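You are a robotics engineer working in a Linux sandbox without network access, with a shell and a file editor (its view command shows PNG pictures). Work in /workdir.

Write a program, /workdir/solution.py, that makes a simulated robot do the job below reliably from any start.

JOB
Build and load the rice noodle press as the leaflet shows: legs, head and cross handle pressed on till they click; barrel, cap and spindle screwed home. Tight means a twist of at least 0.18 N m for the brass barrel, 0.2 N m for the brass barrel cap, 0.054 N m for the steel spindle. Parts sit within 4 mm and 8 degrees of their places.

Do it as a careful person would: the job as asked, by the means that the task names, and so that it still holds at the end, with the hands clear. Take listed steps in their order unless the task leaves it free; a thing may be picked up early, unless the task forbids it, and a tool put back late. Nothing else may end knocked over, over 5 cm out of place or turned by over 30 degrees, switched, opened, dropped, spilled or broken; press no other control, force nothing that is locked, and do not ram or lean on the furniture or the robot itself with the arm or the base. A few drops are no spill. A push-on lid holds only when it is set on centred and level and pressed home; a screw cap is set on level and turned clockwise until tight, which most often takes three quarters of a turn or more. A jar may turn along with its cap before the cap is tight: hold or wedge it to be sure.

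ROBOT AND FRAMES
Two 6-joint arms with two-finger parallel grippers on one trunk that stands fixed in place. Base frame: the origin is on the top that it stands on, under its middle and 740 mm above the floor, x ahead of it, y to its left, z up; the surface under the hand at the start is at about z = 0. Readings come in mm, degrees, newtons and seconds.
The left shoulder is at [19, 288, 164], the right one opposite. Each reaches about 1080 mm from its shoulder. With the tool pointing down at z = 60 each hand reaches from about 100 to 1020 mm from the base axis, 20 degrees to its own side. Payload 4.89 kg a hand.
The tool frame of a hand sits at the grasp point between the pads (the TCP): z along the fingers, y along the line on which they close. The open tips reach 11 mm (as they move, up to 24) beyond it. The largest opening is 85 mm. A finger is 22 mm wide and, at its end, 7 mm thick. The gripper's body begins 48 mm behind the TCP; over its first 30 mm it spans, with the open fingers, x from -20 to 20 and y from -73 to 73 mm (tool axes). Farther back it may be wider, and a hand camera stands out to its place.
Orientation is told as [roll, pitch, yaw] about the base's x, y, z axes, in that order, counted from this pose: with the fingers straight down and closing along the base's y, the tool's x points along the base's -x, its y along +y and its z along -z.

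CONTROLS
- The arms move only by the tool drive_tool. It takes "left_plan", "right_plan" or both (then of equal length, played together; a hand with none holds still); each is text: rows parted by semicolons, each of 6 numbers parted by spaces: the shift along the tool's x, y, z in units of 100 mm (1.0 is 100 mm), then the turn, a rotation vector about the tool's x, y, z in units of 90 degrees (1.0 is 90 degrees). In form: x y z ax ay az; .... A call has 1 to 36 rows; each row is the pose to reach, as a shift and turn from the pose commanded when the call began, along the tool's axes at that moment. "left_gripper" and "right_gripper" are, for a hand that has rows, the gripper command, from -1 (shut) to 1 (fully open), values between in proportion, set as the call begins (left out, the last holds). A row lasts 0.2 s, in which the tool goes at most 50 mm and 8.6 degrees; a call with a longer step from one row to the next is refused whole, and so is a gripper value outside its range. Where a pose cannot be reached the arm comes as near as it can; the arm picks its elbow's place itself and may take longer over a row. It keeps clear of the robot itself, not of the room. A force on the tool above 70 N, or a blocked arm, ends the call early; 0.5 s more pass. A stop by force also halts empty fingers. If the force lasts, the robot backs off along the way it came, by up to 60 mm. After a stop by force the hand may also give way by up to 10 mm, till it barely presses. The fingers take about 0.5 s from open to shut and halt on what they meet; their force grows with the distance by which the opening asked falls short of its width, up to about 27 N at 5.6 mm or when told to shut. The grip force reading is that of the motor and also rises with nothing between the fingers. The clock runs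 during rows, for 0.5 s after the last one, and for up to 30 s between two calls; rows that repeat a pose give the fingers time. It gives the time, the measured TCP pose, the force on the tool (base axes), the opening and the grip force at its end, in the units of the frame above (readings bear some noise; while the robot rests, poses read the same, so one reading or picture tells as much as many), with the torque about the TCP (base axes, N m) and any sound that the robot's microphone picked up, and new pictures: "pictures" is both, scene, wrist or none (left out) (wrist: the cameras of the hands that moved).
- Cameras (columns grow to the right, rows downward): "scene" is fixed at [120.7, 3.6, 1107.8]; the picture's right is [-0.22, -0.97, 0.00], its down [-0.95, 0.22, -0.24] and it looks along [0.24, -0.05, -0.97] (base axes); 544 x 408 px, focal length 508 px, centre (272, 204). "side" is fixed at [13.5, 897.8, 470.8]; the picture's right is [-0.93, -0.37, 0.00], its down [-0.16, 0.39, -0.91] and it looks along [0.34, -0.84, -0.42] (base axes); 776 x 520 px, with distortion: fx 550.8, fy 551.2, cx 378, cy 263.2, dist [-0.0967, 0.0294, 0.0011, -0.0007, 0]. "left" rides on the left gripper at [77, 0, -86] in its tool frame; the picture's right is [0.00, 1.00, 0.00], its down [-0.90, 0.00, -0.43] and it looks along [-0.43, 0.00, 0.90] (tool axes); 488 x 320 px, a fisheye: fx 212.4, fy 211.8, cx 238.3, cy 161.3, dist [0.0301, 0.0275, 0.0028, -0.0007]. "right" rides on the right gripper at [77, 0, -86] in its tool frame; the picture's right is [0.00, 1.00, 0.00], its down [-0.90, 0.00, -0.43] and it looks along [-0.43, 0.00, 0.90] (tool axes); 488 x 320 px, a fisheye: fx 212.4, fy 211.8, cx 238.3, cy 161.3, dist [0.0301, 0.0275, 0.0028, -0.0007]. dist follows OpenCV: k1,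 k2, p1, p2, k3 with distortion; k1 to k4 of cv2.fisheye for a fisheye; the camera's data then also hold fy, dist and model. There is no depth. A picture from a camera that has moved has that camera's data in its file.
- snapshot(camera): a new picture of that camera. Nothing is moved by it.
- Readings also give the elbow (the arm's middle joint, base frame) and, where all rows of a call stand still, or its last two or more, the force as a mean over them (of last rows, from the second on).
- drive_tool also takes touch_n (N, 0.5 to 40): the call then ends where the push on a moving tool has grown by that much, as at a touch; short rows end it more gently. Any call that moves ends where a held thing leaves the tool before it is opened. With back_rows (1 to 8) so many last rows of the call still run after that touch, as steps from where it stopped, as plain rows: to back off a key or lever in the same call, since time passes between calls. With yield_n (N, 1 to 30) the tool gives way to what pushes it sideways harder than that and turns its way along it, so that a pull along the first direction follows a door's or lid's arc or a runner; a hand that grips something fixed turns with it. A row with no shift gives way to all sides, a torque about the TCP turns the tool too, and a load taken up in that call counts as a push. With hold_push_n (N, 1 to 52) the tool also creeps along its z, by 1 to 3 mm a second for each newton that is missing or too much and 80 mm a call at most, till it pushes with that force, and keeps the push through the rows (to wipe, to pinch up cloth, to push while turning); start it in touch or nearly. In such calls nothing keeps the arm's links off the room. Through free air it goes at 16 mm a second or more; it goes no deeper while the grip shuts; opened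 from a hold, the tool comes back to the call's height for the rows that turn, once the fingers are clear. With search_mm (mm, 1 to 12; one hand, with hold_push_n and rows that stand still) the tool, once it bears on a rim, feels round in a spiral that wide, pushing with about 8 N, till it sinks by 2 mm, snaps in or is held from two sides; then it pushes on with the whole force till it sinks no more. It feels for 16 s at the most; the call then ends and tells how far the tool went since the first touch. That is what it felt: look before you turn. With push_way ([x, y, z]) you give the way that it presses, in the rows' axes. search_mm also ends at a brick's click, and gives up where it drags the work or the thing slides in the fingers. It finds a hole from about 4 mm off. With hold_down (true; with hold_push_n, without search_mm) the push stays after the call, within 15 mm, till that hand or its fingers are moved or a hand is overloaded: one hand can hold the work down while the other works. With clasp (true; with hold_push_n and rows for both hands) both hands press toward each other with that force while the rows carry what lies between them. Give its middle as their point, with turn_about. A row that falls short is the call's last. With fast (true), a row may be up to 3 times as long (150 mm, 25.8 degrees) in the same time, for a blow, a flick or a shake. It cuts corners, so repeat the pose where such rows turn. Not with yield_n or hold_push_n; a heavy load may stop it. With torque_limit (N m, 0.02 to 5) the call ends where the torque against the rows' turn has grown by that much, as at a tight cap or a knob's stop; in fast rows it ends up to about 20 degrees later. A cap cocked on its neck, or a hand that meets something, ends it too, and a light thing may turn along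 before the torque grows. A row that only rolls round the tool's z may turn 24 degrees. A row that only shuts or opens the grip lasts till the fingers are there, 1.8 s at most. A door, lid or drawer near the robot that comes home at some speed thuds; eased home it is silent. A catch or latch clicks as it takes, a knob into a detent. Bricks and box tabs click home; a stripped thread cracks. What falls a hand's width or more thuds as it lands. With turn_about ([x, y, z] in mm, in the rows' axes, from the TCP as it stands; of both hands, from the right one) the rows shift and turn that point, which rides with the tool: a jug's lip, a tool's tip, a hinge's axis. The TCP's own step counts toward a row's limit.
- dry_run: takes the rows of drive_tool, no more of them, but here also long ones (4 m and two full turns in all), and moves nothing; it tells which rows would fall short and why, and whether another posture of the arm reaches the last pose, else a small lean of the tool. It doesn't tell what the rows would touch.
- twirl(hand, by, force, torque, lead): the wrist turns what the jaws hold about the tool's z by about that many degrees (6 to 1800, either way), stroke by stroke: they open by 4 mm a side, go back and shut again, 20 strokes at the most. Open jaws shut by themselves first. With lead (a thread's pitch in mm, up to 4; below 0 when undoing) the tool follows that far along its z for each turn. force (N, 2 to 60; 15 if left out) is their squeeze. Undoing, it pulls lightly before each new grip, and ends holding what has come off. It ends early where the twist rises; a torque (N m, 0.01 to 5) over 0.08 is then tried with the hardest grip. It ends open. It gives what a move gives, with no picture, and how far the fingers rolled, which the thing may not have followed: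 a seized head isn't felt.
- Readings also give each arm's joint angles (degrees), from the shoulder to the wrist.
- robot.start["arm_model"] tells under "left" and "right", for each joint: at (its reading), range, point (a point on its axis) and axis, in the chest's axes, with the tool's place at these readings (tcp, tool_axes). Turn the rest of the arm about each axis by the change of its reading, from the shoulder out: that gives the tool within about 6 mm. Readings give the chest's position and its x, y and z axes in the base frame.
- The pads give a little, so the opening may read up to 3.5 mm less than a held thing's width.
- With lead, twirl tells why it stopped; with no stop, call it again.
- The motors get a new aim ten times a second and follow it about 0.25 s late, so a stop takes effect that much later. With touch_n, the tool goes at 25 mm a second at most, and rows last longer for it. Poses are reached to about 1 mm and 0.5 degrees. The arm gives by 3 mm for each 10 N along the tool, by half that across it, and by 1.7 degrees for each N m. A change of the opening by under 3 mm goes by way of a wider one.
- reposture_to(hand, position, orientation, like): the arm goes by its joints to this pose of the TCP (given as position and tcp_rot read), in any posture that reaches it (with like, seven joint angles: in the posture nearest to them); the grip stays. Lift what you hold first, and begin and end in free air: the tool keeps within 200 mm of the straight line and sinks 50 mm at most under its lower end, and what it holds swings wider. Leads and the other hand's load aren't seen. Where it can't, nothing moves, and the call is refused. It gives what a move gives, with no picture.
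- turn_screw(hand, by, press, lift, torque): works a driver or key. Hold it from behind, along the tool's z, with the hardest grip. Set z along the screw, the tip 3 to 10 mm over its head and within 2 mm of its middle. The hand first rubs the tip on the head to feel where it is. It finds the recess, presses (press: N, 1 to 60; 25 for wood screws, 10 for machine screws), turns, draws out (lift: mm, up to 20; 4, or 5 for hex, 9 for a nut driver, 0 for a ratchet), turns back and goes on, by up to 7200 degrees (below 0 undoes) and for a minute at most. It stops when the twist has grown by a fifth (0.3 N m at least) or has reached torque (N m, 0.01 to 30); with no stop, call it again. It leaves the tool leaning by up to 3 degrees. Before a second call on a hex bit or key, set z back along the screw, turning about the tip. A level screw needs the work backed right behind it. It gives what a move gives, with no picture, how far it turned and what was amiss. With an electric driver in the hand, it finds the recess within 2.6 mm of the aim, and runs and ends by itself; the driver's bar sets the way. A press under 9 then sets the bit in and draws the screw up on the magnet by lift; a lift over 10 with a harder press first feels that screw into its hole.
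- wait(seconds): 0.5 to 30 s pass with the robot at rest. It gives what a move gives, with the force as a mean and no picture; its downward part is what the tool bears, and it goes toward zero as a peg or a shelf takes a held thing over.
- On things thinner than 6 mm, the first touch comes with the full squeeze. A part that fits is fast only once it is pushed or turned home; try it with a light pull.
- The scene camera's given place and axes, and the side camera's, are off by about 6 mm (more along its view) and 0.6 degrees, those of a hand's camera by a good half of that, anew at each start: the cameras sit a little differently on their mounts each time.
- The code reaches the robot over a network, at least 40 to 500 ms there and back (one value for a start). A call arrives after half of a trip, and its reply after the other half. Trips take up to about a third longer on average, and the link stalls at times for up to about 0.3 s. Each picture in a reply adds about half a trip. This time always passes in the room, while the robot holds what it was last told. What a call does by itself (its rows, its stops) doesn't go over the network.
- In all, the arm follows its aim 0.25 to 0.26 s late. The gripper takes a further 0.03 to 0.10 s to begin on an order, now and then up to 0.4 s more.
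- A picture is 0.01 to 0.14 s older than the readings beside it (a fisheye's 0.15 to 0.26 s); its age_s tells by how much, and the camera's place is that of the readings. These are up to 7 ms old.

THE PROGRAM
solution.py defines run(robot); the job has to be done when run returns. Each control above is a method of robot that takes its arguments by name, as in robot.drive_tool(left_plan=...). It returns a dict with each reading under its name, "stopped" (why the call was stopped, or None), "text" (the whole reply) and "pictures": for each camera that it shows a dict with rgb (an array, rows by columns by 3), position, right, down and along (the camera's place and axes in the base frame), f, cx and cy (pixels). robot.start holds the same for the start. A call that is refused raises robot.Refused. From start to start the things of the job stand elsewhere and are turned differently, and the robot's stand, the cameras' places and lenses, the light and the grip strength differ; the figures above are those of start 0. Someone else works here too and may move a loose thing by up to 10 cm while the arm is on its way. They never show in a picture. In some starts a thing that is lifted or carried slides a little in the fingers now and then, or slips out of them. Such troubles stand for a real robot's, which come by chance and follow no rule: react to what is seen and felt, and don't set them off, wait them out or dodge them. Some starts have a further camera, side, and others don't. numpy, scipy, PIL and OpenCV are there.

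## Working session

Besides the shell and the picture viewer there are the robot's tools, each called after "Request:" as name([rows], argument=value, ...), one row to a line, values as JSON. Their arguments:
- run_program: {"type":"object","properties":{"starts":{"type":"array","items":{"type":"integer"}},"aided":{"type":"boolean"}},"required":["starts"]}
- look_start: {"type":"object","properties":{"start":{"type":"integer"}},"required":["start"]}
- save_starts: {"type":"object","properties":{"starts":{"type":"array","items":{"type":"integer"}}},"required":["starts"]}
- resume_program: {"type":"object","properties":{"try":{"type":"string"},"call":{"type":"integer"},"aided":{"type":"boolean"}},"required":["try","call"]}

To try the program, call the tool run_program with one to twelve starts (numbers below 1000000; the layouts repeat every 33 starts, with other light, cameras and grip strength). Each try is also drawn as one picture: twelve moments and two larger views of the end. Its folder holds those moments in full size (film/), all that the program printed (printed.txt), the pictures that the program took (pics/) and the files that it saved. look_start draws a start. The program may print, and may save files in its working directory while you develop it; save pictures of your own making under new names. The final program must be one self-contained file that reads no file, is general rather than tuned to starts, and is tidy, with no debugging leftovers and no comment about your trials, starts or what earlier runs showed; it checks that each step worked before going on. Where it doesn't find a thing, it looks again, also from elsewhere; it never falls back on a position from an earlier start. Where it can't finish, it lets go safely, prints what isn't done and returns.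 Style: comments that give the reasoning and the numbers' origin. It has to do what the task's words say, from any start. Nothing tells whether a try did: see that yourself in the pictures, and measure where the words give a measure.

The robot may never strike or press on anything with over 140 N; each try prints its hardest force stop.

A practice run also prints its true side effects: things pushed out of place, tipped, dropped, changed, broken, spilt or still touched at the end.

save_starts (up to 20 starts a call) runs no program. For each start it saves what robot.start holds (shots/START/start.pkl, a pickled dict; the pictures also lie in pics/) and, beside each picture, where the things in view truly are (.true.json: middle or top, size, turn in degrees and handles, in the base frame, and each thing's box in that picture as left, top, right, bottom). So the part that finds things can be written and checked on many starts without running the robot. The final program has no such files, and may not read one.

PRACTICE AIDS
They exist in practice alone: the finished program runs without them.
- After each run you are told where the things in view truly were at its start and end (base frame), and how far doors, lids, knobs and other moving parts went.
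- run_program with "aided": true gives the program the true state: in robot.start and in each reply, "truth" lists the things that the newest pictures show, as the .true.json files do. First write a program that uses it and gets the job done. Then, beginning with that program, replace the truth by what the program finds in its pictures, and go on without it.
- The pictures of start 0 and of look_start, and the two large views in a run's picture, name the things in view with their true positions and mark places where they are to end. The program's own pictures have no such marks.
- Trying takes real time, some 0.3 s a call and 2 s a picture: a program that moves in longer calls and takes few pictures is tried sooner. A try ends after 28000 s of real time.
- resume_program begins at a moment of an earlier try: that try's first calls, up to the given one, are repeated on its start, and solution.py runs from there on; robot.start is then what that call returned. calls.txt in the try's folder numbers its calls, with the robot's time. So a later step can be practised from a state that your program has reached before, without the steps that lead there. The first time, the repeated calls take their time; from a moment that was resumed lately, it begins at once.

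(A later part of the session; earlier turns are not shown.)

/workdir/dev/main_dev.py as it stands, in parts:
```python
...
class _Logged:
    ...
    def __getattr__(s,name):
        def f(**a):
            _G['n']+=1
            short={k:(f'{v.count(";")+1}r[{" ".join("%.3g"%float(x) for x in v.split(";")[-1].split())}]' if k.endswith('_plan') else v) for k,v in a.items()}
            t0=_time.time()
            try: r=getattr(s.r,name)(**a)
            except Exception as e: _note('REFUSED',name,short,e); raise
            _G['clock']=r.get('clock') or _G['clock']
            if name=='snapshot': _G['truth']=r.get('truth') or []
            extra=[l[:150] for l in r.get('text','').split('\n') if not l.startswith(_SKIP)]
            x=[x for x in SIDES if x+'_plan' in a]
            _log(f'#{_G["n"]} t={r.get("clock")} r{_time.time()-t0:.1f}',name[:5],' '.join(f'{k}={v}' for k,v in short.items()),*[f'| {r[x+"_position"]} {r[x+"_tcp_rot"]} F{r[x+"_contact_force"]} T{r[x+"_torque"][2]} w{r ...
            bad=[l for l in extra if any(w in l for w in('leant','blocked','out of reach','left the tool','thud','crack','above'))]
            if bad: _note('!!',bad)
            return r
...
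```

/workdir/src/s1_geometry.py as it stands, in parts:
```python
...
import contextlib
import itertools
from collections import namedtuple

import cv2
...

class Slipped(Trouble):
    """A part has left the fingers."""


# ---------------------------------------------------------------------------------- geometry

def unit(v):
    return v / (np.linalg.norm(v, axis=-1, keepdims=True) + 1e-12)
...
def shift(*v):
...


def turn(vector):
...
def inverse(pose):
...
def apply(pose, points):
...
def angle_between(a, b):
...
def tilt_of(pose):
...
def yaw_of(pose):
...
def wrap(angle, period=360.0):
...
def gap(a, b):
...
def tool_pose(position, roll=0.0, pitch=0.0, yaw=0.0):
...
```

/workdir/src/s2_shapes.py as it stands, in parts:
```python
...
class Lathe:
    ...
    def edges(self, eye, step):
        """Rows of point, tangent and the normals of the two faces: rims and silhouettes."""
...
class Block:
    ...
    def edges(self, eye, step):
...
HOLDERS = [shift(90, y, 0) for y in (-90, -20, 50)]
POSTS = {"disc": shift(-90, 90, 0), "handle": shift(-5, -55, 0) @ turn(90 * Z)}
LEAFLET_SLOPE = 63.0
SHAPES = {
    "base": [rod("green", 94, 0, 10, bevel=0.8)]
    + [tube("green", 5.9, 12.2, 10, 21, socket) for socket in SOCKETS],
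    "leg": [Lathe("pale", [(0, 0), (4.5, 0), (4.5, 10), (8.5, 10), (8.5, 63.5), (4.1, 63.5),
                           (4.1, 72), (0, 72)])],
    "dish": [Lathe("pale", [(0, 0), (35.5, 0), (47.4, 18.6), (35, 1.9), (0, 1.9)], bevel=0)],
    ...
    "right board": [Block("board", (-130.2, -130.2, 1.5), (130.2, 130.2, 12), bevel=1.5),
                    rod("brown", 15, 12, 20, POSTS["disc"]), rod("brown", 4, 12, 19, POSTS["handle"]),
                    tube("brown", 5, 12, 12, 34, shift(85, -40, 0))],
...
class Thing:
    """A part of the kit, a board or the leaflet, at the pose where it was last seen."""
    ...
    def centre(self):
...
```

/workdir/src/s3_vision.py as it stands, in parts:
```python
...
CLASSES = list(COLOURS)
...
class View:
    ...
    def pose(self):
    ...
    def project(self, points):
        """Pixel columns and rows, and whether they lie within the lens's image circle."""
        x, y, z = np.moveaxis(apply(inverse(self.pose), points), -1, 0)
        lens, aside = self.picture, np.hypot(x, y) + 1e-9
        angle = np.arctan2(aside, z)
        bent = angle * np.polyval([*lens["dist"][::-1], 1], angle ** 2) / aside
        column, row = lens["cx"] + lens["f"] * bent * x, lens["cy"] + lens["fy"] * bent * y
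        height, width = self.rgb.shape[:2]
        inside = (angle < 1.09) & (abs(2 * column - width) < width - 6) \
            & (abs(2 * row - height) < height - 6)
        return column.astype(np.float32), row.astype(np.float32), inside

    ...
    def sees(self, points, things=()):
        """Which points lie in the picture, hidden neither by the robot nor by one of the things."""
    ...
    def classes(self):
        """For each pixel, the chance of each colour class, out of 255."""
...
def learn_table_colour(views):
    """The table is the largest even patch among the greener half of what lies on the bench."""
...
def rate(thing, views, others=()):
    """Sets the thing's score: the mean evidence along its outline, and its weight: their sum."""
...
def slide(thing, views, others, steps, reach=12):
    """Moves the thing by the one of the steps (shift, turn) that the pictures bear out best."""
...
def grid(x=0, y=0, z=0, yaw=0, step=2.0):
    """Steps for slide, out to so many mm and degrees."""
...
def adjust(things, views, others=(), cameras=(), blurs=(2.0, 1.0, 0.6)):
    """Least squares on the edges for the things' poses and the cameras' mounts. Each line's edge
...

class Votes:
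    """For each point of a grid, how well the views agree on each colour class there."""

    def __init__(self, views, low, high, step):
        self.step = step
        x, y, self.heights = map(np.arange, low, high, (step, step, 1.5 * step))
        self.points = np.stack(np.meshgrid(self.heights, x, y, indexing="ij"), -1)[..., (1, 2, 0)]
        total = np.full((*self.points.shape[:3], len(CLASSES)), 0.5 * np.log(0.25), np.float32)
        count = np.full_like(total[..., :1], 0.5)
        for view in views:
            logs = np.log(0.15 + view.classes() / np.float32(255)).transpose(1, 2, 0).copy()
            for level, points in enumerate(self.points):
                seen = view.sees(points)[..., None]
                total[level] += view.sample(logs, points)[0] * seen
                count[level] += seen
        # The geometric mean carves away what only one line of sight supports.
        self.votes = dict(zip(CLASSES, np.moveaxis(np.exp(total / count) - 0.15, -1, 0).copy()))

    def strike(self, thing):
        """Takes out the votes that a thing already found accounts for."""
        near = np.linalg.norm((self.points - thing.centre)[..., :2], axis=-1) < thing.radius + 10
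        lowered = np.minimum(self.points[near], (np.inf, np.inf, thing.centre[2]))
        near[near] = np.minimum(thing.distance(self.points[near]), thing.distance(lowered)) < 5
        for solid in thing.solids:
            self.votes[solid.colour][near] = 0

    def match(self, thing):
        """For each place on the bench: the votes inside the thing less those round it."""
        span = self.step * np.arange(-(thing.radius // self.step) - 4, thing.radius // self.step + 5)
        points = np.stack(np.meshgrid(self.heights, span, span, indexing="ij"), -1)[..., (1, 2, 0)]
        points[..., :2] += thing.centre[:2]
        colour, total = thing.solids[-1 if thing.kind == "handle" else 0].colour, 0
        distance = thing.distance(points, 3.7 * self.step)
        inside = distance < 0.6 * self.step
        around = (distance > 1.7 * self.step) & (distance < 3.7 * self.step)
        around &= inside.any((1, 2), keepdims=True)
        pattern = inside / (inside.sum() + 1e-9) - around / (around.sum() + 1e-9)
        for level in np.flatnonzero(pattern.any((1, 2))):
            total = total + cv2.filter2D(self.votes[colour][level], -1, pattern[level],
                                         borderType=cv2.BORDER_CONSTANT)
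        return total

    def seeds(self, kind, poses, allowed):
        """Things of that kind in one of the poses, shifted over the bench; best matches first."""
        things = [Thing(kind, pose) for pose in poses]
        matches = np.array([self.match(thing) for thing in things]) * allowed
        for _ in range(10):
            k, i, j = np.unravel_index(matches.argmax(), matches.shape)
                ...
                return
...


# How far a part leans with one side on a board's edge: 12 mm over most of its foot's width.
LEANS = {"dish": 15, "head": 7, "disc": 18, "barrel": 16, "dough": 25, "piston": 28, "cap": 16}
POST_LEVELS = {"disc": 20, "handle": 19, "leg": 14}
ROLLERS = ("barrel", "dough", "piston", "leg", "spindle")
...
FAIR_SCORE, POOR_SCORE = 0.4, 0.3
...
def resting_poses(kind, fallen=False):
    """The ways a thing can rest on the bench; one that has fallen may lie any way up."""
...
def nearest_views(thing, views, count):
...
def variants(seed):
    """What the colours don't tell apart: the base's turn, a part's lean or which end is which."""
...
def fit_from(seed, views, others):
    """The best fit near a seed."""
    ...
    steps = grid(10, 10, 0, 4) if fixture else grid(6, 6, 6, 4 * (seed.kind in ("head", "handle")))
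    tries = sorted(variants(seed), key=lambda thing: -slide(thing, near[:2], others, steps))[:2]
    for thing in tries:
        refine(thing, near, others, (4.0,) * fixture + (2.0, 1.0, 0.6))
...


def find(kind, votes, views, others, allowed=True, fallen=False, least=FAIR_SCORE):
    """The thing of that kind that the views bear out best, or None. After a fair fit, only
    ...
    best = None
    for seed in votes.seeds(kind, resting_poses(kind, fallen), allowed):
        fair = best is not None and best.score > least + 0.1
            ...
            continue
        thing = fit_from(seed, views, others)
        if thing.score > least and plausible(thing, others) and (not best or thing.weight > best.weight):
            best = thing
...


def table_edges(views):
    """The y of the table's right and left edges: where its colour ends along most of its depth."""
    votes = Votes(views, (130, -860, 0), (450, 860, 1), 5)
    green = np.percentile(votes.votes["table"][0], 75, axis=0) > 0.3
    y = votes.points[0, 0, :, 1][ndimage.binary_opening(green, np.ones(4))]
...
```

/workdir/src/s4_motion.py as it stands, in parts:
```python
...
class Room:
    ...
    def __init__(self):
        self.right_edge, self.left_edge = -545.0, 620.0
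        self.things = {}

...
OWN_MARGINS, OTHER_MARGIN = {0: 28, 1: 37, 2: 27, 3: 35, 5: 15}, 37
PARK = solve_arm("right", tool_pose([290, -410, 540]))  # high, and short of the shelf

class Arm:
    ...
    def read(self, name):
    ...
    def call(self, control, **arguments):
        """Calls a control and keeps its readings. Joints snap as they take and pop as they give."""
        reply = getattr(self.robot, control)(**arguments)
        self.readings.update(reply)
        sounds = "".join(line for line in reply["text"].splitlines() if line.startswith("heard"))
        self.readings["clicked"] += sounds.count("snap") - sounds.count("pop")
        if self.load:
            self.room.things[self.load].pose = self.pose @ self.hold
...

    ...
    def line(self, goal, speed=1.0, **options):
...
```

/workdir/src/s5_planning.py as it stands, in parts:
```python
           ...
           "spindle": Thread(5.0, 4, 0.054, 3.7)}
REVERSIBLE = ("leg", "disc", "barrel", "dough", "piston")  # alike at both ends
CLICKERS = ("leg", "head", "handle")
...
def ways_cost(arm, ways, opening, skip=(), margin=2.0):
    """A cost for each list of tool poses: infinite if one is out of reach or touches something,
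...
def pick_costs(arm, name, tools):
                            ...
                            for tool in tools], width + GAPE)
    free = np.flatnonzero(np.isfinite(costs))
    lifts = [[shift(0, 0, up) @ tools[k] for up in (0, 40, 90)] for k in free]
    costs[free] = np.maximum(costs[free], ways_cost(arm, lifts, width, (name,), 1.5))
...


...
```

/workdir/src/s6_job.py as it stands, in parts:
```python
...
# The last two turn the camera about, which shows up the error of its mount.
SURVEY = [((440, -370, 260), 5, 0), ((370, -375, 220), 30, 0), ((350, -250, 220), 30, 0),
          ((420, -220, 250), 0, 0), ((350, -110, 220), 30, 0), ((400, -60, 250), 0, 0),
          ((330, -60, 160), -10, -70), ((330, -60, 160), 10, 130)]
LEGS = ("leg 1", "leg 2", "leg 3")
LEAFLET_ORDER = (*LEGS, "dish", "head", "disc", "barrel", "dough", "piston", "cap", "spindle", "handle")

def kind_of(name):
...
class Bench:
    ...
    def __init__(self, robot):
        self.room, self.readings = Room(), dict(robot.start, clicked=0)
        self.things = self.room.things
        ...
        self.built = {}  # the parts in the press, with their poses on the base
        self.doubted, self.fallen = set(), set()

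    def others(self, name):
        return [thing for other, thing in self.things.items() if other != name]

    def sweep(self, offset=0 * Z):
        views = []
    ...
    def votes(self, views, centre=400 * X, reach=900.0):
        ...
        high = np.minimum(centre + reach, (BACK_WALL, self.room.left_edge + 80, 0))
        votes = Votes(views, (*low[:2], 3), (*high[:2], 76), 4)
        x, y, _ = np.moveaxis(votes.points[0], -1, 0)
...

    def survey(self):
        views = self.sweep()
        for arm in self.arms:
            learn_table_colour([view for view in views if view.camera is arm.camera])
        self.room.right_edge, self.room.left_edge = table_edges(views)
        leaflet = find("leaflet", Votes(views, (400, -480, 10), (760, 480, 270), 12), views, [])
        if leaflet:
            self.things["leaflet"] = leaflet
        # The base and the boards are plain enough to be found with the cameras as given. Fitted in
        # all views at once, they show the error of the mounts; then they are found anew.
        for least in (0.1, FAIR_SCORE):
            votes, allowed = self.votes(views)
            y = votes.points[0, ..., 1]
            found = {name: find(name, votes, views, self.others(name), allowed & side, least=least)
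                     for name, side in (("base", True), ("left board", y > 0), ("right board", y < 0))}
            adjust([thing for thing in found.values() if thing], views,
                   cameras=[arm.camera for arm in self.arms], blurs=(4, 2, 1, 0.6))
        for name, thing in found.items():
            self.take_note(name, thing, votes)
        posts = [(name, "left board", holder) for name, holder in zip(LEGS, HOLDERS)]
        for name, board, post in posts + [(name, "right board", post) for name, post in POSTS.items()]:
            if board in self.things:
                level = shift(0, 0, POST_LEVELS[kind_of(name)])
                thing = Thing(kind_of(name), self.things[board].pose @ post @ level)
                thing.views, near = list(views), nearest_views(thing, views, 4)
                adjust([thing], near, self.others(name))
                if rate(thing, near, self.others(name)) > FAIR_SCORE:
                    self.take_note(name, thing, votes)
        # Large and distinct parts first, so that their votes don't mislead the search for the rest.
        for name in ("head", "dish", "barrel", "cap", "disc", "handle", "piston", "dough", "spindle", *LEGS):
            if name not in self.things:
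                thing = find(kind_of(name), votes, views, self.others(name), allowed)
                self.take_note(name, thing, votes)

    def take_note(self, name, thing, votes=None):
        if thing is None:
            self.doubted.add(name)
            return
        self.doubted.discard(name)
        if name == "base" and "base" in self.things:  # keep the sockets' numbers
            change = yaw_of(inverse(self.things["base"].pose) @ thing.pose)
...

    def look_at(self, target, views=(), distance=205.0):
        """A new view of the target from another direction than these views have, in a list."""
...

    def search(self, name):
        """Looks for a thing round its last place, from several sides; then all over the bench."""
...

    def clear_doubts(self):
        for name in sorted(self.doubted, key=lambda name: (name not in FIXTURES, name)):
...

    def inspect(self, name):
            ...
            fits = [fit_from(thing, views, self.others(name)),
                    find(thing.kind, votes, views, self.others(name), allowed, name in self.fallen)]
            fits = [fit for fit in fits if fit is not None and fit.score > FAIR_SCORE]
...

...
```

View /tmp/a.png

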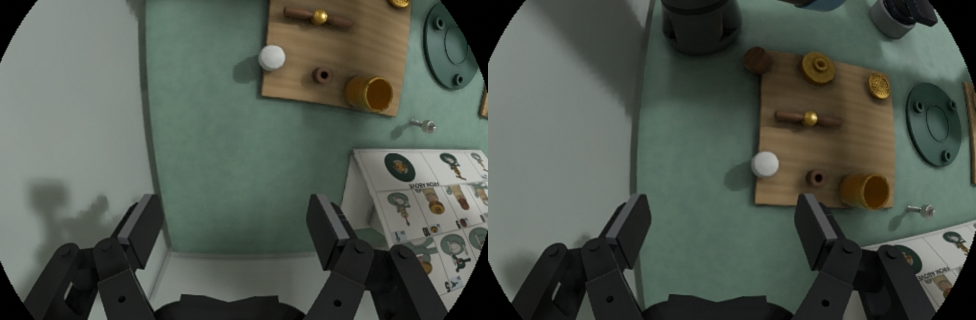

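```bash
cd /workdir && sed -i 's/ w{r\[x+"_grip_width"\]}/ w{r[x+"_grip_width"]} f{r[x+"_finger_force"]}/' dev/main_dev.py && for s in 14 30 0 1; do grep -B7 "screwed" runs/029_start$s/log.txt | grep -v "^--" | cut -c1-190 | grep -v "wait\|^#.*plan=9r\[0 -\?0 -0.7"; done
```

```text
#210 t=397.9 r1.5 drive right_plan=2r[0.00029 -0.00016 -0.012 0 0 0] | [282.1, 21.2, 150.2] [-0.1, -0.2, 90.1] F[0.2, -0.2, -0.6] T-0.01 w59.4 
#211 t=398.8 r2.2 drive right_plan=1r[0 0 0 0 0 0] right_gripper=-0.004705882352941226 | [282.1, 21.2, 150.1] [-0.1, -0.2, 90.2] F[0.2, 0.5, -0.6] T-0.06 w50.4 ['heard: pop']
#212 t=400.0 r4.1 drive right_plan=3r[0 -0 0.0128 -0 0 0.556] | [282.2, 20.4, 150.8] [-0.1, -0.2, 40.2] F[0.4, 0.9, 3.5] T0.23 w50.0 ['heard: pop, pop, pop']
#215 t=403.1 r2.4 drive right_plan=1r[0 0 0 0 0 0] right_gripper=0.4188235294117646 | [282.3, 20.8, 148.7] [-0.1, -0.2, 40.0] F[-0.8, -0.3, -0.9] T-0.01 w60.6 
#216 t=405.5 r2.7 drive right_plan=9r[-0 0 -0.7 0 0 0] | [281.7, 21.1, 219.5] [-0.1, -0.2, 40.0] F[-0.3, 0.0, -0.3] T-0.04 w60.6 
* [216|406] screwed barrel twists [-0.02, 0.03, -0.01, 0.04, 0.04, 0.08, 0.21] clicked 0
#320 t=599.8 r1.1 drive right_plan=1r[-0.00115 -0.00285 -0.00587 0 0 0] | [281.1, 20.5, 168.1] [-0.3, 0.1, 89.9] F[-0.2, -0.2, 0.1] T0.0 w68.8 
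#321 t=600.8 r2.7 drive right_plan=1r[0 0 0 0 0 0] right_gripper=0.21882352941176464 | [281.7, 21.0, 168.3] [-0.2, 0.1, 89.9] F[-1.5, 1.2, 0.2] T0.02 w59.3 ['heard: pop']
#322 t=603.5 r10.0 drive right_plan=8r[0 0 0.0193 0 -0 1.87] | [281.8, 20.9, 166.9] [0.3, -0.1, -77.7] F[0.5, 1.4, 2.7] T0.24 w58.2 ['heard: pop']
#325 t=606.7 r2.5 drive right_plan=1r[0 0 0 0 0 0] right_gripper=0.6423529411764706 | [281.7, 20.8, 166.4] [0.3, -0.1, -78.2] F[-0.5, -0.4, -0.2] T0.0 w70.3 
* [326|609] screwed cap twists [0.03, 0.0, 0.06, 0.04, 0.0, 0.24] clicked 0
#401 t=729.0 r1.3 drive right_plan=2r[0.00146 -0.00164 -0.0108 1e-05 0.00233 0.00311] | [282.2, 20.5, 211.5] [0.2, 0.1, 89.7] F[0.3, 0.5, -0.5] T0.0 w32.1 
#402 t=729.9 r2.2 drive right_plan=1r[0 0 0 0 0 0] right_gripper=-0.6517647058823529 | [282.1, 20.5, 211.5] [0.2, 0.1, 89.7] F[-0.4, -0.2, -0.2] T-0.01 w22.8 
#403 t=731.1 r4.1 drive right_plan=3r[0 0 0.0169 0 -0 0.556] | [282.5, 21.0, 210.7] [0.1, -0.1, 40.0] F[0.3, 0.4, 4.5] T0.12 w22.8 ['heard: pop']
#406 t=734.2 r2.0 drive right_plan=1r[0 0 0 0 0 0] right_gripper=-0.2282352941176471 | [282.3, 20.6, 209.7] [-0.1, 0.4, 39.5] F[0.4, 0.5, 0.0] T-0.01 w32.8 ['heard: snap, snap, snap']
* [407|737] screwed spindle twists [-0.02, 0.02, 0.01, 0.02, 0.01, 0.02, 0.02, 0.03, 0.08] clicked 3
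#219 t=400.6 r1.4 drive right_plan=1r[-0.0028 0.00348 -0.00084 0 0 0] | [287.7, 34.8, 150.6] [-0.1, 0.0, 89.8] F[-0.2, 0.6, 0.0] T0.04 w59.1 
#220 t=401.6 r2.3 drive right_plan=1r[0 0 0 0 0 0] right_gripper=-0.004705882352941226 | [287.8, 34.8, 150.8] [-0.2, 0.0, 89.8] F[0.3, 0.3, 1.1] T0.06 w50.9 
#221 t=402.7 r3.9 drive right_plan=3r[-0 0 0.0128 -0 0 0.556] | [287.9, 35.0, 149.1] [0.0, 0.1, 40.4] F[-1.4, -1.2, 0.8] T0.35 w50.9 
#224 t=405.9 r2.1 drive right_plan=1r[0 0 0 0 0 0] right_gripper=0.4188235294117646 | [288.0, 35.2, 149.1] [0.0, 0.1, 39.9] F[-0.7, 0.1, -0.4] T0.0 w60.4 
#225 t=408.2 r2.8 drive right_plan=9r[-0 0 -0.7 0 0 0] | [287.1, 36.0, 219.2] [0.0, 0.1, 39.9] F[-0.4, 0.5, 0.9] T-0.02 w60.4 
* [225|408] screwed barrel twists [0.0, 0.02, 0.02, 0.02, 0.07, 0.08, 0.32] clicked 0
#338 t=603.7 r1.1 drive right_plan=1r[-0.00813 -0.00215 0.00043 0 0 0] | [287.3, 34.8, 169.0] [-0.3, 0.0, 90.0] F[-0.1, 0.0, 0.1] T-0.04 w68.9 
#339 t=605.2 r3.8 drive right_plan=1r[0 0 0 0 0 0] right_gripper=0.21882352941176464 | [287.6, 34.7, 169.4] [-0.3, 0.0, 90.0] F[0.0, 0.5, 2.9] T-0.03 w59.6 ['heard: snap, snap']
#340 t=607.4 r8.1 drive right_plan=8r[0 0 0.0193 0 -0 1.87] | [287.2, 36.8, 167.7] [0.3, -0.3, -77.7] F[1.5, 1.3, 4.0] T0.35 w59.6 ['heard: pop, pop, pop']
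#343 t=610.9 r3.7 drive right_plan=1r[0 0 0 0 0 0] right_gripper=0.6423529411764706 | [287.1, 36.8, 167.6] [0.3, -0.3, -77.8] F[-0.1, -0.8, 0.2] T-0.01 w70.1 
* [344|613] screwed cap twists [-0.01, -0.01, 0.05, 0.01, 0.06, 0.33] clicked 0
#418 t=723.5 r1.0 drive right_plan=1r[0.0061 0.00039 -0.00024 0 0 0] | [288.3, 35.6, 212.1] [0.1, 0.2, 89.8] F[0.0, 1.0, 0.7] T-0.01 w32.2 
#419 t=725.0 r3.9 drive right_plan=1r[0 0 0 0 0 0] right_gripper=-0.6517647058823529 | [288.0, 35.8, 212.2] [-0.3, 0.4, 89.9] F[0.3, -0.5, -0.1] T0.03 w22.9 ['heard: snap']
#420 t=726.2 r4.2 drive right_plan=3r[0 0 0.0169 -0 0 0.556] | [287.8, 35.8, 210.9] [-0.4, 0.0, 40.0] F[0.6, -1.8, 5.1] T0.13 w22.3 ['heard: pop, pop, pop']
#423 t=729.3 r2.3 drive right_plan=1r[0 0 0 0 0 0] right_gripper=-0.2282352941176471 | [287.5, 35.7, 209.3] [-0.4, 0.1, 39.9] F[-0.8, -0.3, -1.3] T-0.03 w32.8 ['heard: pop']
* [424|732] screwed spindle twists [0.01, 0.02, 0.03, 0.03, 0.02, -0.01, 0.02, 0.06, 0.08] clicked -1
#220 t=431.8 r1.6 drive right_plan=1r[-0.00353 0.00564 -0.00132 0 0 0] | [319.1, 8.6, 151.3] [-0.1, 0.1, 90.0] F[0.0, -0.8, -0.3] T0.02 w59.4 
#221 t=433.6 r4.1 drive right_plan=1r[0 0 0 0 0 0] right_gripper=0.0776470588235294 | [319.5, 8.6, 151.6] [-0.2, 0.1, 90.0] F[0.9, 0.5, 0.7] T-0.04 w50.2 
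#222 t=436.1 r6.6 drive right_plan=8r[0 -0 0.0193 0 -0 1.87] | [319.5, 9.3, 149.9] [0.2, -0.3, -77.5] F[-0.7, -1.7, 3.2] T0.37 w50.5 
#225 t=440.1 r2.9 drive right_plan=1r[0 0 0 0 0 0] right_gripper=0.4188235294117646 | [319.5, 9.3, 149.9] [0.2, -0.3, -77.7] F[-0.1, 0.3, -1.2] T-0.01 w59.8 
* [226|443] screwed barrel twists [0.03, 0.0, 0.07, 0.05, 0.05, 0.29] clicked 5
#320 t=616.3 r1.3 drive right_plan=1r[-0.00057 0.0012 -0.00798 0 0 0] | [319.6, 8.8, 168.4] [0.0, -0.3, 89.7] F[0.3, -0.8, 0.3] T0.05 w69.1 
#321 t=617.9 r4.4 drive right_plan=1r[0 0 0 0 0 0] right_gripper=0.21882352941176464 | [319.2, 8.9, 168.5] [0.1, -0.3, 89.8] F[0.6, 0.8, -0.3] T0.03 w59.2 ['heard: snap']
#322 t=620.3 r9.5 drive right_plan=8r[0 0 0.0193 0 -0 1.87] | [319.1, 8.7, 168.6] [0.2, 0.2, -77.4] F[0.7, 0.7, 4.3] T0.51 w59.5 ['heard: pop, pop, pop']
#325 t=624.2 r4.4 drive right_plan=1r[0 0 0 0 0 0] right_gripper=0.6423529411764706 | [319.1, 8.6, 168.3] [0.2, 0.1, -77.7] F[-0.5, -0.5, -0.4] T-0.01 w70.2 
#326 t=626.8 r3.3 drive right_plan=9r[-0 0 -0.7 0 0 0] | [319.0, 9.1, 236.3] [0.2, 0.1, -78.2] F[-0.2, 0.2, -0.8] T0.03 w70.2 
* [326|627] screwed cap twists [0.03, -0.03, 0.02, 0.02, 0.03, 0.4] clicked 1
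#399 t=746.2 r1.3 drive right_plan=2r[-0.00126 0.00022 -0.0136 0 0 0] | [319.5, 8.3, 211.1] [-0.1, 0.2, 90.0] F[-0.6, 0.3, -0.8] T0.04 w32.2 
#400 t=747.4 r2.2 drive right_plan=1r[0 0 0 0 0 0] right_gripper=-0.6517647058823529 | [319.4, 8.3, 211.2] [-0.1, 0.2, 89.9] F[-0.7, -0.2, 0.7] T-0.02 w22.8 
#401 t=748.7 r4.7 drive right_plan=3r[0 0 0.0169 0 -0 0.556] | [320.5, 9.2, 211.3] [0.0, 0.1, 40.4] F[-2.5, -0.7, 4.7] T0.26 w22.8 ['heard: pop, pop, pop']
#404 t=752.6 r3.8 drive right_plan=1r[0 0 0 0 0 0] right_gripper=-0.2282352941176471 | [320.3, 9.3, 211.2] [0.0, 0.0, 40.2] F[-0.3, 0.0, 0.1] T0.0 w32.8 
* [405|755] screwed spindle twists [0.03, -0.02, 0.01, -0.01, 0.02, 0.0, -0.02, 0.04, 0.24] clicked 0
#281 t=603.1 r1.8 drive right_plan=2r[0.00624 -0.00178 -0.00923 0 0 0] | [312.0, -129.8, 150.5] [-0.2, 0.0, 75.1] F[1.2, -0.7, -0.2] T0.0 w59.9 
#282 t=604.2 r2.5 drive right_plan=1r[0 0 0 0 0 0] right_gripper=-0.004705882352941226 | [312.0, -129.8, 150.5] [-0.2, 0.1, 75.1] F[2.8, 0.3, -0.3] T-0.11 w51.0 ['heard: pop']
#283 t=605.5 r3.9 drive right_plan=3r[0 0 0.0128 -0 -0 0.556] | [312.4, -130.1, 150.5] [0.0, 0.0, 25.8] F[-0.9, 0.7, 2.4] T0.49 w50.5 ['heard: pop, pop, pop']
#286 t=609.1 r2.6 drive right_plan=1r[0 0 0 0 0 0] right_gripper=0.4188235294117646 | [312.4, -129.9, 149.3] [0.0, 0.0, 24.9] F[0.5, 0.6, 0.0] T0.02 w60.1 
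#287 t=611.8 r2.8 drive right_plan=9r[-0 0 -0.7 0 0 0] | [311.9, -130.3, 218.5] [0.0, 0.0, 25.0] F[-0.3, 0.0, 0.6] T0.03 w60.1 
* [287|612] screwed barrel twists [0.02, 0.0, 0.03, 0.03, 0.02, -0.02, 0.39] clicked 0
#400 t=814.3 r1.3 drive right_plan=1r[-0.00105 -0.00436 0.00018 0 0 0] | [312.3, -129.3, 167.1] [0.0, 0.1, 75.0] F[0.3, -0.8, -0.2] T-0.01 w69.5 
#401 t=815.4 r2.5 drive right_plan=1r[0 0 0 0 0 0] right_gripper=0.21882352941176464 | [312.1, -129.3, 167.3] [0.1, 0.1, 74.9] F[-0.5, 0.1, 0.6] T0.01 w59.0 ['heard: snap, snap']
#402 t=817.2 r5.9 drive right_plan=3r[-0 0 0.0128 -0 0 0.556] | [312.9, -129.1, 166.5] [0.0, -0.1, 25.6] F[0.3, -0.4, 2.9] T0.26 w59.5 ['heard: pop, pop, pop']
#405 t=820.8 r2.7 drive right_plan=1r[0 0 0 0 0 0] right_gripper=0.6423529411764706 | [312.8, -129.1, 165.4] [0.0, -0.1, 25.2] F[-0.5, 0.3, -0.5] T0.0 w70.0 
#406 t=823.3 r2.7 drive right_plan=9r[-0 -0 -0.7 0 0 0] | [312.7, -130.2, 236.1] [0.0, -0.1, 25.2] F[0.9, 0.1, -0.1] T-0.02 w70.0 
* [406|823] screwed cap twists [0.03, -0.06, 0.04, 0.01, 0.0, 0.1, 0.29] clicked 0
#479 t=943.9 r0.9 drive right_plan=2r[-0.00062 -0.00092 -0.015 0 0 0] | [311.7, -129.7, 211.5] [-0.1, -0.2, 74.9] F[0.7, 0.8, 0.2] T0.04 w32.1 
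#480 t=945.0 r1.6 drive right_plan=1r[0 0 0 0 0 0] right_gripper=-0.6517647058823529 | [311.9, -129.7, 211.6] [-0.2, -0.2, 74.9] F[0.1, 0.1, 0.8] T0.02 w22.9 
#481 t=946.3 r2.9 drive right_plan=3r[0 -0 0.0169 -0 -0 0.556] | [311.6, -129.4, 210.9] [-0.2, -0.2, 25.3] F[-0.9, -1.1, 2.8] T0.23 w22.9 ['heard: pop, pop, pop']
#484 t=949.9 r1.7 drive right_plan=1r[0 0 0 0 0 0] right_gripper=-0.2282352941176471 | [311.4, -129.9, 209.8] [-0.3, -0.1, 24.8] F[0.2, 0.1, -0.6] T0.01 w32.9 
* [485|952] screwed spindle twists [0.03, 0.02, -0.02, 0.03, -0.02, 0.01, -0.03, -0.07, 0.17] clicked 2
```

```bash
cd /workdir && cat > /tmp/a.py <<'E'
exec(open('dev/rv.py').read())
import re
for run in ('029_start14','029_start1','029_start0','028_start27'):
    L=open(f'runs/{run}/log.txt').read().split('\n'); stage=''; out={}
    for i,l in enumerate(L):
        if l.startswith('*') and ' PLAN ' in l: stage=l.split('PLAN ')[1].split()[0]
        m=re.match(r'\* \[.*\] press \[(.*?)\]',l)
        if m:
            p=np.array(m.group(1).split(),float); t=L[i-2]
            mm=re.search(r'\| (\[.*?\]) (\[.*?\]) F(\[.*?\])',t); pose=tool_pose(eval(mm.group(1)),*eval(mm.group(2)))
            if p[2]>90: continue
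            loc=apply(inverse(pose),p); h=re.search(r"heard: ([^']*)",t)
            out.setdefault(stage,[]).append(f"{180-tilt_of(pose):.0f}:({loc[0]:.0f},{loc[1]:.0f},{loc[2]-24.3:.1f}){''.join(x[0] for x in h.group(1).split(', ')) if h else ''}")
    for k,v in out.items(): print(run,k,' '.join(v[:9]))
E
python3 /tmp/a.py
```

```text
029_start14 head 0:(-0,-0,0.5) 0:(1,-0,-0.3)s
029_start14 cap 0:(-1,-0,-0.2) 0:(-0,1,0.6)s
029_start14 spindle 0:(-1,0,-0.6)p 0:(0,0,0.5)s 0:(0,1,0.8) 0:(-1,-0,-0.3) 0:(0,-0,0.6) 0:(-0,1,0.7) 0:(-0,1,-0.3) 0:(-0,-1,0.6) 0:(-0,1,0.6)p
029_start14 handle 0:(-0,-0,-0.4) 12:(0,-0,1.1) 12:(-0,-1,1.2) 0:(-0,-1,-0.3)p 12:(0,-0,1.1) 12:(-0,-1,1.1)p 0:(-1,-1,-0.4) 12:(0,1,0.9)pp 12:(-0,-1,1.2)p
029_start1 barrel 0:(-0,-1,1.8) 0:(0,0,0.7)s
029_start1 spindle 0:(1,-2,0.7)p 0:(-0,-1,1.5) 0:(2,-1,0.6) 0:(2,2,0.7)sp 0:(2,0,1.5) 0:(-3,2,0.8) 0:(-1,0,0.7)sp 0:(-0,-0,1.6) 0:(1,2,0.6)
029_start1 handle 0:(-1,0,0.8) 12:(0,-1,1.8) 12:(-0,1,1.2) 0:(-0,-0,0.8) 12:(-1,0,2.0) 12:(0,-0,1.2) 0:(-1,0,0.6) 12:(-1,1,2.0) 12:(0,1,1.0)
029_start0 head 0:(-1,-2,0.5)s
029_start0 spindle 0:(-0,1,0.7) 0:(-0,1,0.6)s
028_start27 head 0:(-0,-0,0.9)s
028_start27 piston 0:(0,0,-0.5)s 0:(0,1,0.9)s
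028_start27 cap 0:(0,0,0.6)s 0:(-0,-0,0.7)p 0:(0,-0,0.8)s 0:(1,-0,0.6)s 0:(0,0,0.8) 0:(0,1,0.8) 0:(-0,-1,0.6) 0:(0,0,0.6) 0:(-1,-0,0.6)p
028_start27 spindle 0:(0,-2,0.7)s
028_start27 handle 12:(1,-0,1.1) 12:(-1,1,1.1) 0:(-0,0,0.7)
```

```bash
cd /workdir && cp -r src /tmp/src_029
python3 - <<'E'
import re
p='/workdir/src/s3_vision.py'; s=open(p).read()
a=s.index('class Votes:'); b=s.index('# How far a part leans')
s=s[:a]+'''class Votes:
    """A grid of points over the bench, and how well the views agree on a colour at each."""

    def __init__(self, views, low, high, step):
        self.views, self.step = views, step
        x, y, self.heights = map(np.arange, low, high, (step, step, 1.5 * step))
        self.points = np.stack(np.meshgrid(self.heights, x, y, indexing="ij"), -1)[..., (1, 2, 0)]
        self.pixels = np.zeros((len(views), *self.points.shape[:3]), np.int32)  # 0 where unseen
        for (k, view), (level, points) in itertools.product(enumerate(views), enumerate(self.points)):
            column, row, _ = view.project(points)
            self.pixels[k, level] = view.sees(points) * (np.rint(row) * view.rgb.shape[1] + np.rint(column))

    def of(self, colour, known=()):
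        """The votes for a colour. Pixels that the known things account for speak neither for nor
        against it. The geometric mean carves away what only one line of sight supports."""
        rims = [apply(thing.pose @ solid.pose, solid.edges(1e4 * X, 6.0)[0])
                for thing in known for solid in thing.solids if solid.colour == colour]
        total, count = 0.5 * np.log(0.25), 0.5
        for view, pixels in zip(self.views, self.pixels):
            chances = view.classes()[CLASSES.index(colour)] / np.float32(255)
            for column, row, inside in map(view.project, rims):
                if inside.any():
                    hull = cv2.convexHull(np.c_[column, row].round().astype(np.int32))
                    cv2.polylines(cv2.fillConvexPoly(chances, hull, 0.1), [hull], True, 0.1, 4)
            logs = np.log(0.15 + chances).ravel()
            logs[0] = 0
            total, count = total + logs[pixels], count + (pixels > 0)
        return (np.exp(total / count) - 0.15).astype(np.float32)

    def match(self, thing, votes):
        """For each place on the bench: the votes inside the thing less those round it."""
        span = self.step * np.arange(-(thing.radius // self.step) - 4, thing.radius // self.step + 5)
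        points = np.stack(np.meshgrid(self.heights, span, span, indexing="ij"), -1)[..., (1, 2, 0)]
        points[..., :2] += thing.centre[:2]
        distance = thing.distance(points, 3.7 * self.step)
        inside = distance < 0.6 * self.step
        if thing.kind in ("leg", "spindle"):  # their sides mirror the bench; only the tops are pale
            inside[:-2] &= ~inside[2:]
        around = (distance > 1.7 * self.step) & (distance < 3.7 * self.step)
        around &= inside.any((1, 2), keepdims=True)
        pattern = inside / (inside.sum() + 1e-9) - around / (around.sum() + 1e-9)
        return sum(cv2.filter2D(votes[level], -1, pattern[level], borderType=cv2.BORDER_CONSTANT)
                   for level in np.flatnonzero(pattern.any((1, 2))))

    def seeds(self, kind, poses, allowed, known):
        """Things of that kind in one of the poses, shifted over the bench; best matches first."""
        things = [Thing(kind, pose) for pose in poses]
        votes = self.of(SHAPES[kind][-1 if kind == "handle" else 0].colour, known)
        matches = np.array([self.match(thing, votes) for thing in things]) * allowed
        for _ in range(10):
            k, i, j = np.unravel_index(matches.argmax(), matches.shape)
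            if matches[k, i, j] < 0.04:
                return
            place = self.points[0, i, j]
            yield Thing(kind, shift((place - things[k].centre) * (X + Y)) @ poses[k])
            alike = [angle_between(pose[:3, 2], poses[k][:3, 2]) < 40 for pose in poses]
            near = np.linalg.norm(self.points[0] - place, axis=-1) < 0.8 * things[k].radius
            matches *= 1 - np.outer(alike, near).reshape(matches.shape)


'''+s[b:]
s=s.replace("angle = np.arctan2(aside, z)\n","angle = np.minimum(np.arctan2(aside, z), 1.5)\n")
s=s.replace('LEANS = {"dish": 15,','LEANS = {"dish": 16,')
s=s.replace('''    tries = sorted(variants(seed), key=lambda thing: -slide(thing, near[:2], others, steps))[:2]
''','''    tries = variants(seed)
    if seed.kind == "dish":  # a leaning bowl's votes are up to 20 mm off its middle
        for thing in tries:
            slide(thing, near[:2], others, grid(18, 18, 6, 0, 3.0), 22)
    tries = sorted(tries, key=lambda thing: -slide(thing, near[:2], others, steps))[:2]
''')
s=s.replace('''def find(kind, votes, views, others, allowed=True, fallen=False, least=FAIR_SCORE):''','''def find(kind, votes, others, allowed=True, fallen=False, least=FAIR_SCORE):''')
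s=s.replace("votes.seeds(kind, resting_poses(kind, fallen), allowed):","votes.seeds(kind, resting_poses(kind, fallen), allowed, others):")
s=s.replace("thing = fit_from(seed, views, others)\n        if thing.score","thing = fit_from(seed, votes.views, others)\n        if thing.score")
s=s.replace('votes.votes["table"][0]','votes.of("table")[0]')
open(p,'w').write(s)

p='/workdir/src/s4_motion.py'; s=open(p).read()
s=s.replace("self.right_edge, self.left_edge = -545.0, 620.0","self.right_edge, self.left_edge = -520.0, 620.0")
s=s.replace("tool_pose([290, -410, 540])","tool_pose([290, -400, 540])")
s=s.replace('''        sounds = "".join(line for line in reply["text"].splitlines() if line.startswith("heard"))
        self.readings["clicked"] += sounds.count("snap") - sounds.count("pop")
''','''        heard = " ".join(line for line in reply["text"].splitlines() if line.startswith("heard"))
        for sound in re.findall("snap|pop", heard):
            self.readings["popped"] = max(0, self.readings["popped"] + (1 if sound == "pop" else -1))
''').replace('''"""Calls a control and keeps its readings. Joints snap as they take and pop as they give."""''','''"""Calls a control and keeps its readings. Joints snap as they take and pop as they give;
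        "popped" counts the pops that no snap has made good yet."""''')
open(p,'w').write(s)

p='/workdir/src/s1_geometry.py'; s=open(p).read()
s=s.replace("import itertools\n","import itertools\nimport re\n")
s=s.replace('''class Slipped(Trouble):
    """A part has left the fingers."""
''','''class Slipped(Trouble):
    """A part has left the fingers."""


class Lost(Trouble):
    """A thing has been looked for everywhere in vain."""
''')
open(p,'w').write(s)

p='/workdir/src/s5_planning.py'; s=open(p).read()
s=s.replace('''REVERSIBLE = ("leg", "disc", "barrel", "dough", "piston")  # alike at both ends''','''REVERSIBLE = ("leg", "disc", "dough", "piston")  # alike at both ends''')
s=s.replace('''    free = np.flatnonzero(np.isfinite(costs))
    lifts =''','''    if name == "head":  # a finger's corner that meets a spoke as it shuts would tip the part
        costs[np.isinf(ways_cost(arm, [[tool] for tool in tools], width + 6))] = np.inf
    free = np.flatnonzero(np.isfinite(costs))
    lifts =''')
open(p,'w').write(s)

p='/workdir/src/s6_job.py'; s=open(p).read()
s=s.replace("SURVEY = [((440, -370, 260), 5, 0), ((370, -375, 220), 30, 0), ((350, -250, 220), 30, 0),\n          ((420, -220, 250), 0, 0),","SURVEY = [((440, -325, 260), 5, 0), ((370, -320, 220), 30, 0), ((350, -220, 220), 30, 0),\n          ((420, -200, 250), 0, 0),")
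s=s.replace("dict(robot.start, clicked=0)","dict(robot.start, popped=0)")
s=s.replace('''        self.doubted, self.fallen = set(), set()

    def others(self, name):
        return [thing for other, thing in self.things.items() if other != name]
''','''        self.doubted, self.fallen = set(), set()
        self.overview = []

    def others(self, name):
        return [thing for other, thing in self.things.items() if other not in self.doubted | {name}]
''')
s=s.replace("(*high[:2], 76), 4)","(*high[:2], 88), 4)")
a=s.index('    def survey(self):'); b=s.index('    def look_at(self')
s=s[:a]+'''    def survey(self):
        views = self.overview = self.sweep()
        for arm in self.arms:
            learn_table_colour([view for view in views if view.camera is arm.camera])
        self.room.right_edge, self.room.left_edge = table_edges(views)
        leaflet = find("leaflet", Votes(views, (400, -480, 10), (760, 480, 270), 12), [])
        if leaflet:
            self.things["leaflet"] = leaflet
        # The base and the boards are plain enough to be found with the cameras as given. Fitted in
        # all views at once, they show the error of the mounts; then they are found anew.
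        for least in (0.1, FAIR_SCORE):
            votes, allowed = self.votes(views)
            y = votes.points[0, ..., 1]
            found = {name: find(name, votes, self.others(name), allowed & side, least=least)
                     for name, side in (("base", True), ("left board", y > 0), ("right board", y < 0))}
            adjust([thing for thing in found.values() if thing], views,
                   cameras=[arm.camera for arm in self.arms], blurs=(4, 2, 1, 0.6))
        for name, thing in found.items():
            self.take_note(name, thing)
        for name, board, post in POSTS:
            if board in self.things:
                thing = Thing(kind_of(name), self.things[board].pose @ post)
                thing.views, near = list(views), nearest_views(thing, views, 4)
                adjust([thing], near, self.others(name))
                if rate(thing, near, self.others(name)) > FAIR_SCORE:
                    self.take_note(name, thing)
        # Large and distinct parts first, so that their votes don't mislead the search for the rest.
        for name in ("head", "dish", "barrel", "cap", "disc", "handle", "piston", "dough", "spindle", *LEGS):
            if name not in self.things:
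                self.take_note(name, find(kind_of(name), votes, self.others(name), allowed))

    def take_note(self, name, thing):
        """Keeps a thing's new pose, or with None comes to doubt the old. Returns which it was."""
        if thing is None:
            self.doubted.add(name)
            return False
        self.doubted.discard(name)
        old = self.things.get(name)
        if name == "base" and old:  # keep the sockets' numbers
            change = yaw_of(inverse(old.pose) @ thing.pose)
            thing.pose = thing.pose @ turn((wrap(change, 120) - change) * Z)
            for part, place in self.built.items():
                self.things[part].pose = thing.pose @ place
        elif thing.kind in ROLLERS and thing.kind != "spindle" and tilt_of(thing.pose) > 45:
            # The ends look alike, but only the barrel's top takes the cap. What has toppled points
            # away from where it stood, or from the board over whose edge it went.
            stood = old or self.things.get("left board" if thing.centre[1] > 0 else "right board", thing)
            top = old.pose[:3, 2] if old and tilt_of(old.pose) > 45 else thing.centre - stood.centre
            if thing.pose[:3, 2] @ (top * (X + Y)) < 0:
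                thing.pose = end_over_end(thing)
        self.things[name] = thing
        return True

'''+s[b:]
a=s.index('    def search(self, name):'); b=s.index('    def clear_doubts(self):')
s=s[:a]+'''    def search_round(self, name, centre, reach, rounds):
        """Looks for a thing round a point, from two new sides in each round."""
        views = []
        for k in range(rounds):
            for _ in range(2):
                views += self.look_at(centre * (X + Y) + 20 * Z, views, 175 + reach / 2 + 40 * k)
            votes, allowed = self.votes(views, centre, reach + 60 * k)
            if views and self.take_note(name, find(kind_of(name), votes, self.others(name), allowed,
                                                   name in self.fallen)):
                return True
        return False

    def search(self, name):
        """Looks for a thing round its last place; then all over the bench, and from near at
        whatever has its colour there."""
        kind, old, tried = kind_of(name), self.things.get(name), []
        if old and self.search_round(name, old.centre, 130 + old.radius, 2):
            return
        for offset in (0 * Z, np.array([40, -50, 30]), np.array([-20, 50, -20])):
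            votes, allowed = self.votes(self.sweep(offset) if old or offset.any() else self.overview)
            if self.take_note(name, find(kind, votes, self.others(name), allowed, name in self.fallen)):
                return
            seeds = votes.seeds(kind, resting_poses(kind, name in self.fallen), allowed, self.others(name))
            new = (seed for seed in seeds if all(gap(seed.pose, pose) > 70 for pose in tried))
            for seed in itertools.islice(new, 3):
                tried.append(seed.pose)
                if self.search_round(name, seed.centre, 40 + seed.radius, 1):
                    return
        raise Lost(f"the {name} is nowhere to be seen")

'''+s[b:]
s=s.replace("find(thing.kind, votes, views, self.others(name), allowed, name in self.fallen)]","find(thing.kind, votes, self.others(name), allowed, name in self.fallen)]")
open(p,'w').write(s)

p='/workdir/src/s2_shapes.py'; s=open(p).read()
s=s.replace('''POSTS = {"disc": shift(-90, 90, 0), "handle": shift(-5, -55, 0) @ turn(90 * Z)}
''','''DISC_POST, HANDLE_POST = shift(-90, 90, 0), shift(-5, -55, 0) @ turn(90 * Z)
''').replace('POSTS["disc"]','DISC_POST').replace('POSTS["handle"]','HANDLE_POST')
s+='''

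def end_over_end(thing):
    return thing.pose @ shift(0, 0, thing.high[2]) @ turn(180 * X)
'''
open(p,'w').write(s)
p='/workdir/src/s6_job.py'; s=open(p).read()
s=s.replace('''LEAFLET_ORDER = (''','''# The boards have holders for these parts; they are looked for there first.
POSTS = [(name, "left board", holder @ shift(0, 0, POST_LEVELS["leg"])) for name, holder in zip(LEGS, HOLDERS)] \\
    + [(name, "right board", post @ shift(0, 0, POST_LEVELS[name]))
       for name, post in (("disc", DISC_POST), ("handle", HANDLE_POST))]
LEAFLET_ORDER = (''',1)
open(p,'w').write(s)
E
cat dev/ds.py | head -59 | cut -c1-200
```

```text
import sys,glob,pickle,time,os
src=''.join(open(f).read() for f in sorted(glob.glob('/workdir/src/s[123]*.py')))
exec(compile(src,'mod','exec'))
from PIL import Image
NAME={'noodle press base':'base','noodle dish':'dish','pierced brass disc':'disc','rice dough roll':'dough','wooden piston':'piston','steel leg':'leg','three-armed press head':'head','brass barrel':'b
def true_thing(t):
    k=NAME[t['name']]; c=np.array(t['centre']); P=shift(c[0],c[1],t['foot_top_z'][0])@turn((t['yaw']+90)*Z)
    if k=='head': P=P@shift(-18,0,0)
    if k=='leaflet': P=P@shift(-97,0,0)
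    if k=='handle': P=P@turn(90*Z)
    th=Thing(k,P); th.truth=t; return th
def hand_mask(tool,op):
    h=hand_spheres(op); h=h[h[:,0]<50]; return np.c_[apply(tool,h[:,:3]),h[:,3]+1.5]
def dataset(f):
    D=pickle.load(open(f,'rb')); cams={s:Camera() for s in SIDES}; views=[]; T={}
    for d in D:
        sp=hand_mask(d['tool'],d['opening']); q=solve_arm(d['side'],d['tool'])
        if q is not None:
            c,r=link_spheres(chain(d['side'],q)[1][:6]); sp=np.vstack([sp,np.c_[c[0],r]])
        v=View(d['pic'],cams[d['side']],sp); v.side=d['side']; v.tag=d['tag']; v.tool=d['tool']; v.truth=d.get('truth'); views.append(v)
        for t in d.get('truth') or []:
            if t['name'] in NAME:
                key=t['name']+(str(round(t['centre'][1]/30)) if t['name']=='steel leg' else '')
                T[key]=t
    for s in SIDES: learn_table_colour([v for v in views if v.side==s and v.tag=='survey'])
    return views,cams,[true_thing(t) for t in T.values()]
def crop(view,thing,others=(),n=300,size=None,draw=True,more=()):
    c=thing.centre; a=unit(c-view.eye); r=unit(np.cross(a,Z if abs(a[2])<.97 else X)); d=np.cross(a,r); size=size or 2.1*thing.radius
    g=(np.arange(n)-n/2+.5)*size/n
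    u,v,_=view.project(c+g[None,:,None]*r+g[:,None,None]*d)
    im=np.clip(cv2.remap(view.rgb,u,v,cv2.INTER_CUBIC)-6,0,255).astype(np.uint8).copy()
    if draw:
      for th in (thing,*more):
        p,out,t,b,_=th.outline(view.eye,size/n*5); k=view.sees(p,others); p,b=p[k],b[k]
        q=view.eye+(p-view.eye)*((c-view.eye)@a/((p-view.eye)@a))[:,None]-c
        for x,y,bb in zip(q@r/size*n+n/2-.5,q@d/size*n+n/2-.5,b):
            if 0<=x<n-1 and 0<=y<n-1: im[int(round(y)),int(round(x))]=(255,0,0) if bb else (0,255,255)
    return im
def sheet(ims,cols,path):
    while len(ims)%cols: ims=ims+[np.zeros_like(ims[0])]
    Image.fromarray(np.vstack([np.hstack(ims[i:i+cols]) for i in range(0,len(ims),cols)])).save(path)
FILES=sorted(glob.glob('/workdir/runs/011_*/data.pkl'))
np.set_printoptions(precision=2,suppress=True,linewidth=150,legacy='1.25')
def calibrated(f,redo=False):
    views,cams,things=dataset(f); c='/tmp/cal_'+f.split('/')[-2]+'.pkl'
    if redo or not os.path.exists(c):
        big=[t for t in things if t.kind in('base','left board','right board')]
        rest=[t for t in things if t not in big and t.truth['tilt']<1 and t.kind!='leaflet']
        vs=[v for v in views if v.tag in('survey','calib')]
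        adjust(big,vs,rest,list(cams.values()),(4,2,1,0.6))
        for t in rest: adjust([t],close(views,t,5),big+rest)
        pickle.dump(([t.pose for t in things],[x.error for x in cams.values()]),open(c,'wb'))
    P,E=pickle.load(open(c,'rb'))
    for t,p in zip(things,P): t.pose=p
    for x,e in zip(cams.values(),E): x.error=e
    return views,cams,things
def close(views,t,n):
    vs=[v for v in views if v.sees(t.centre[None])[0]]
    return sorted(vs,key=lambda v:np.linalg.norm(v.eye-t.centre))[:n]
```

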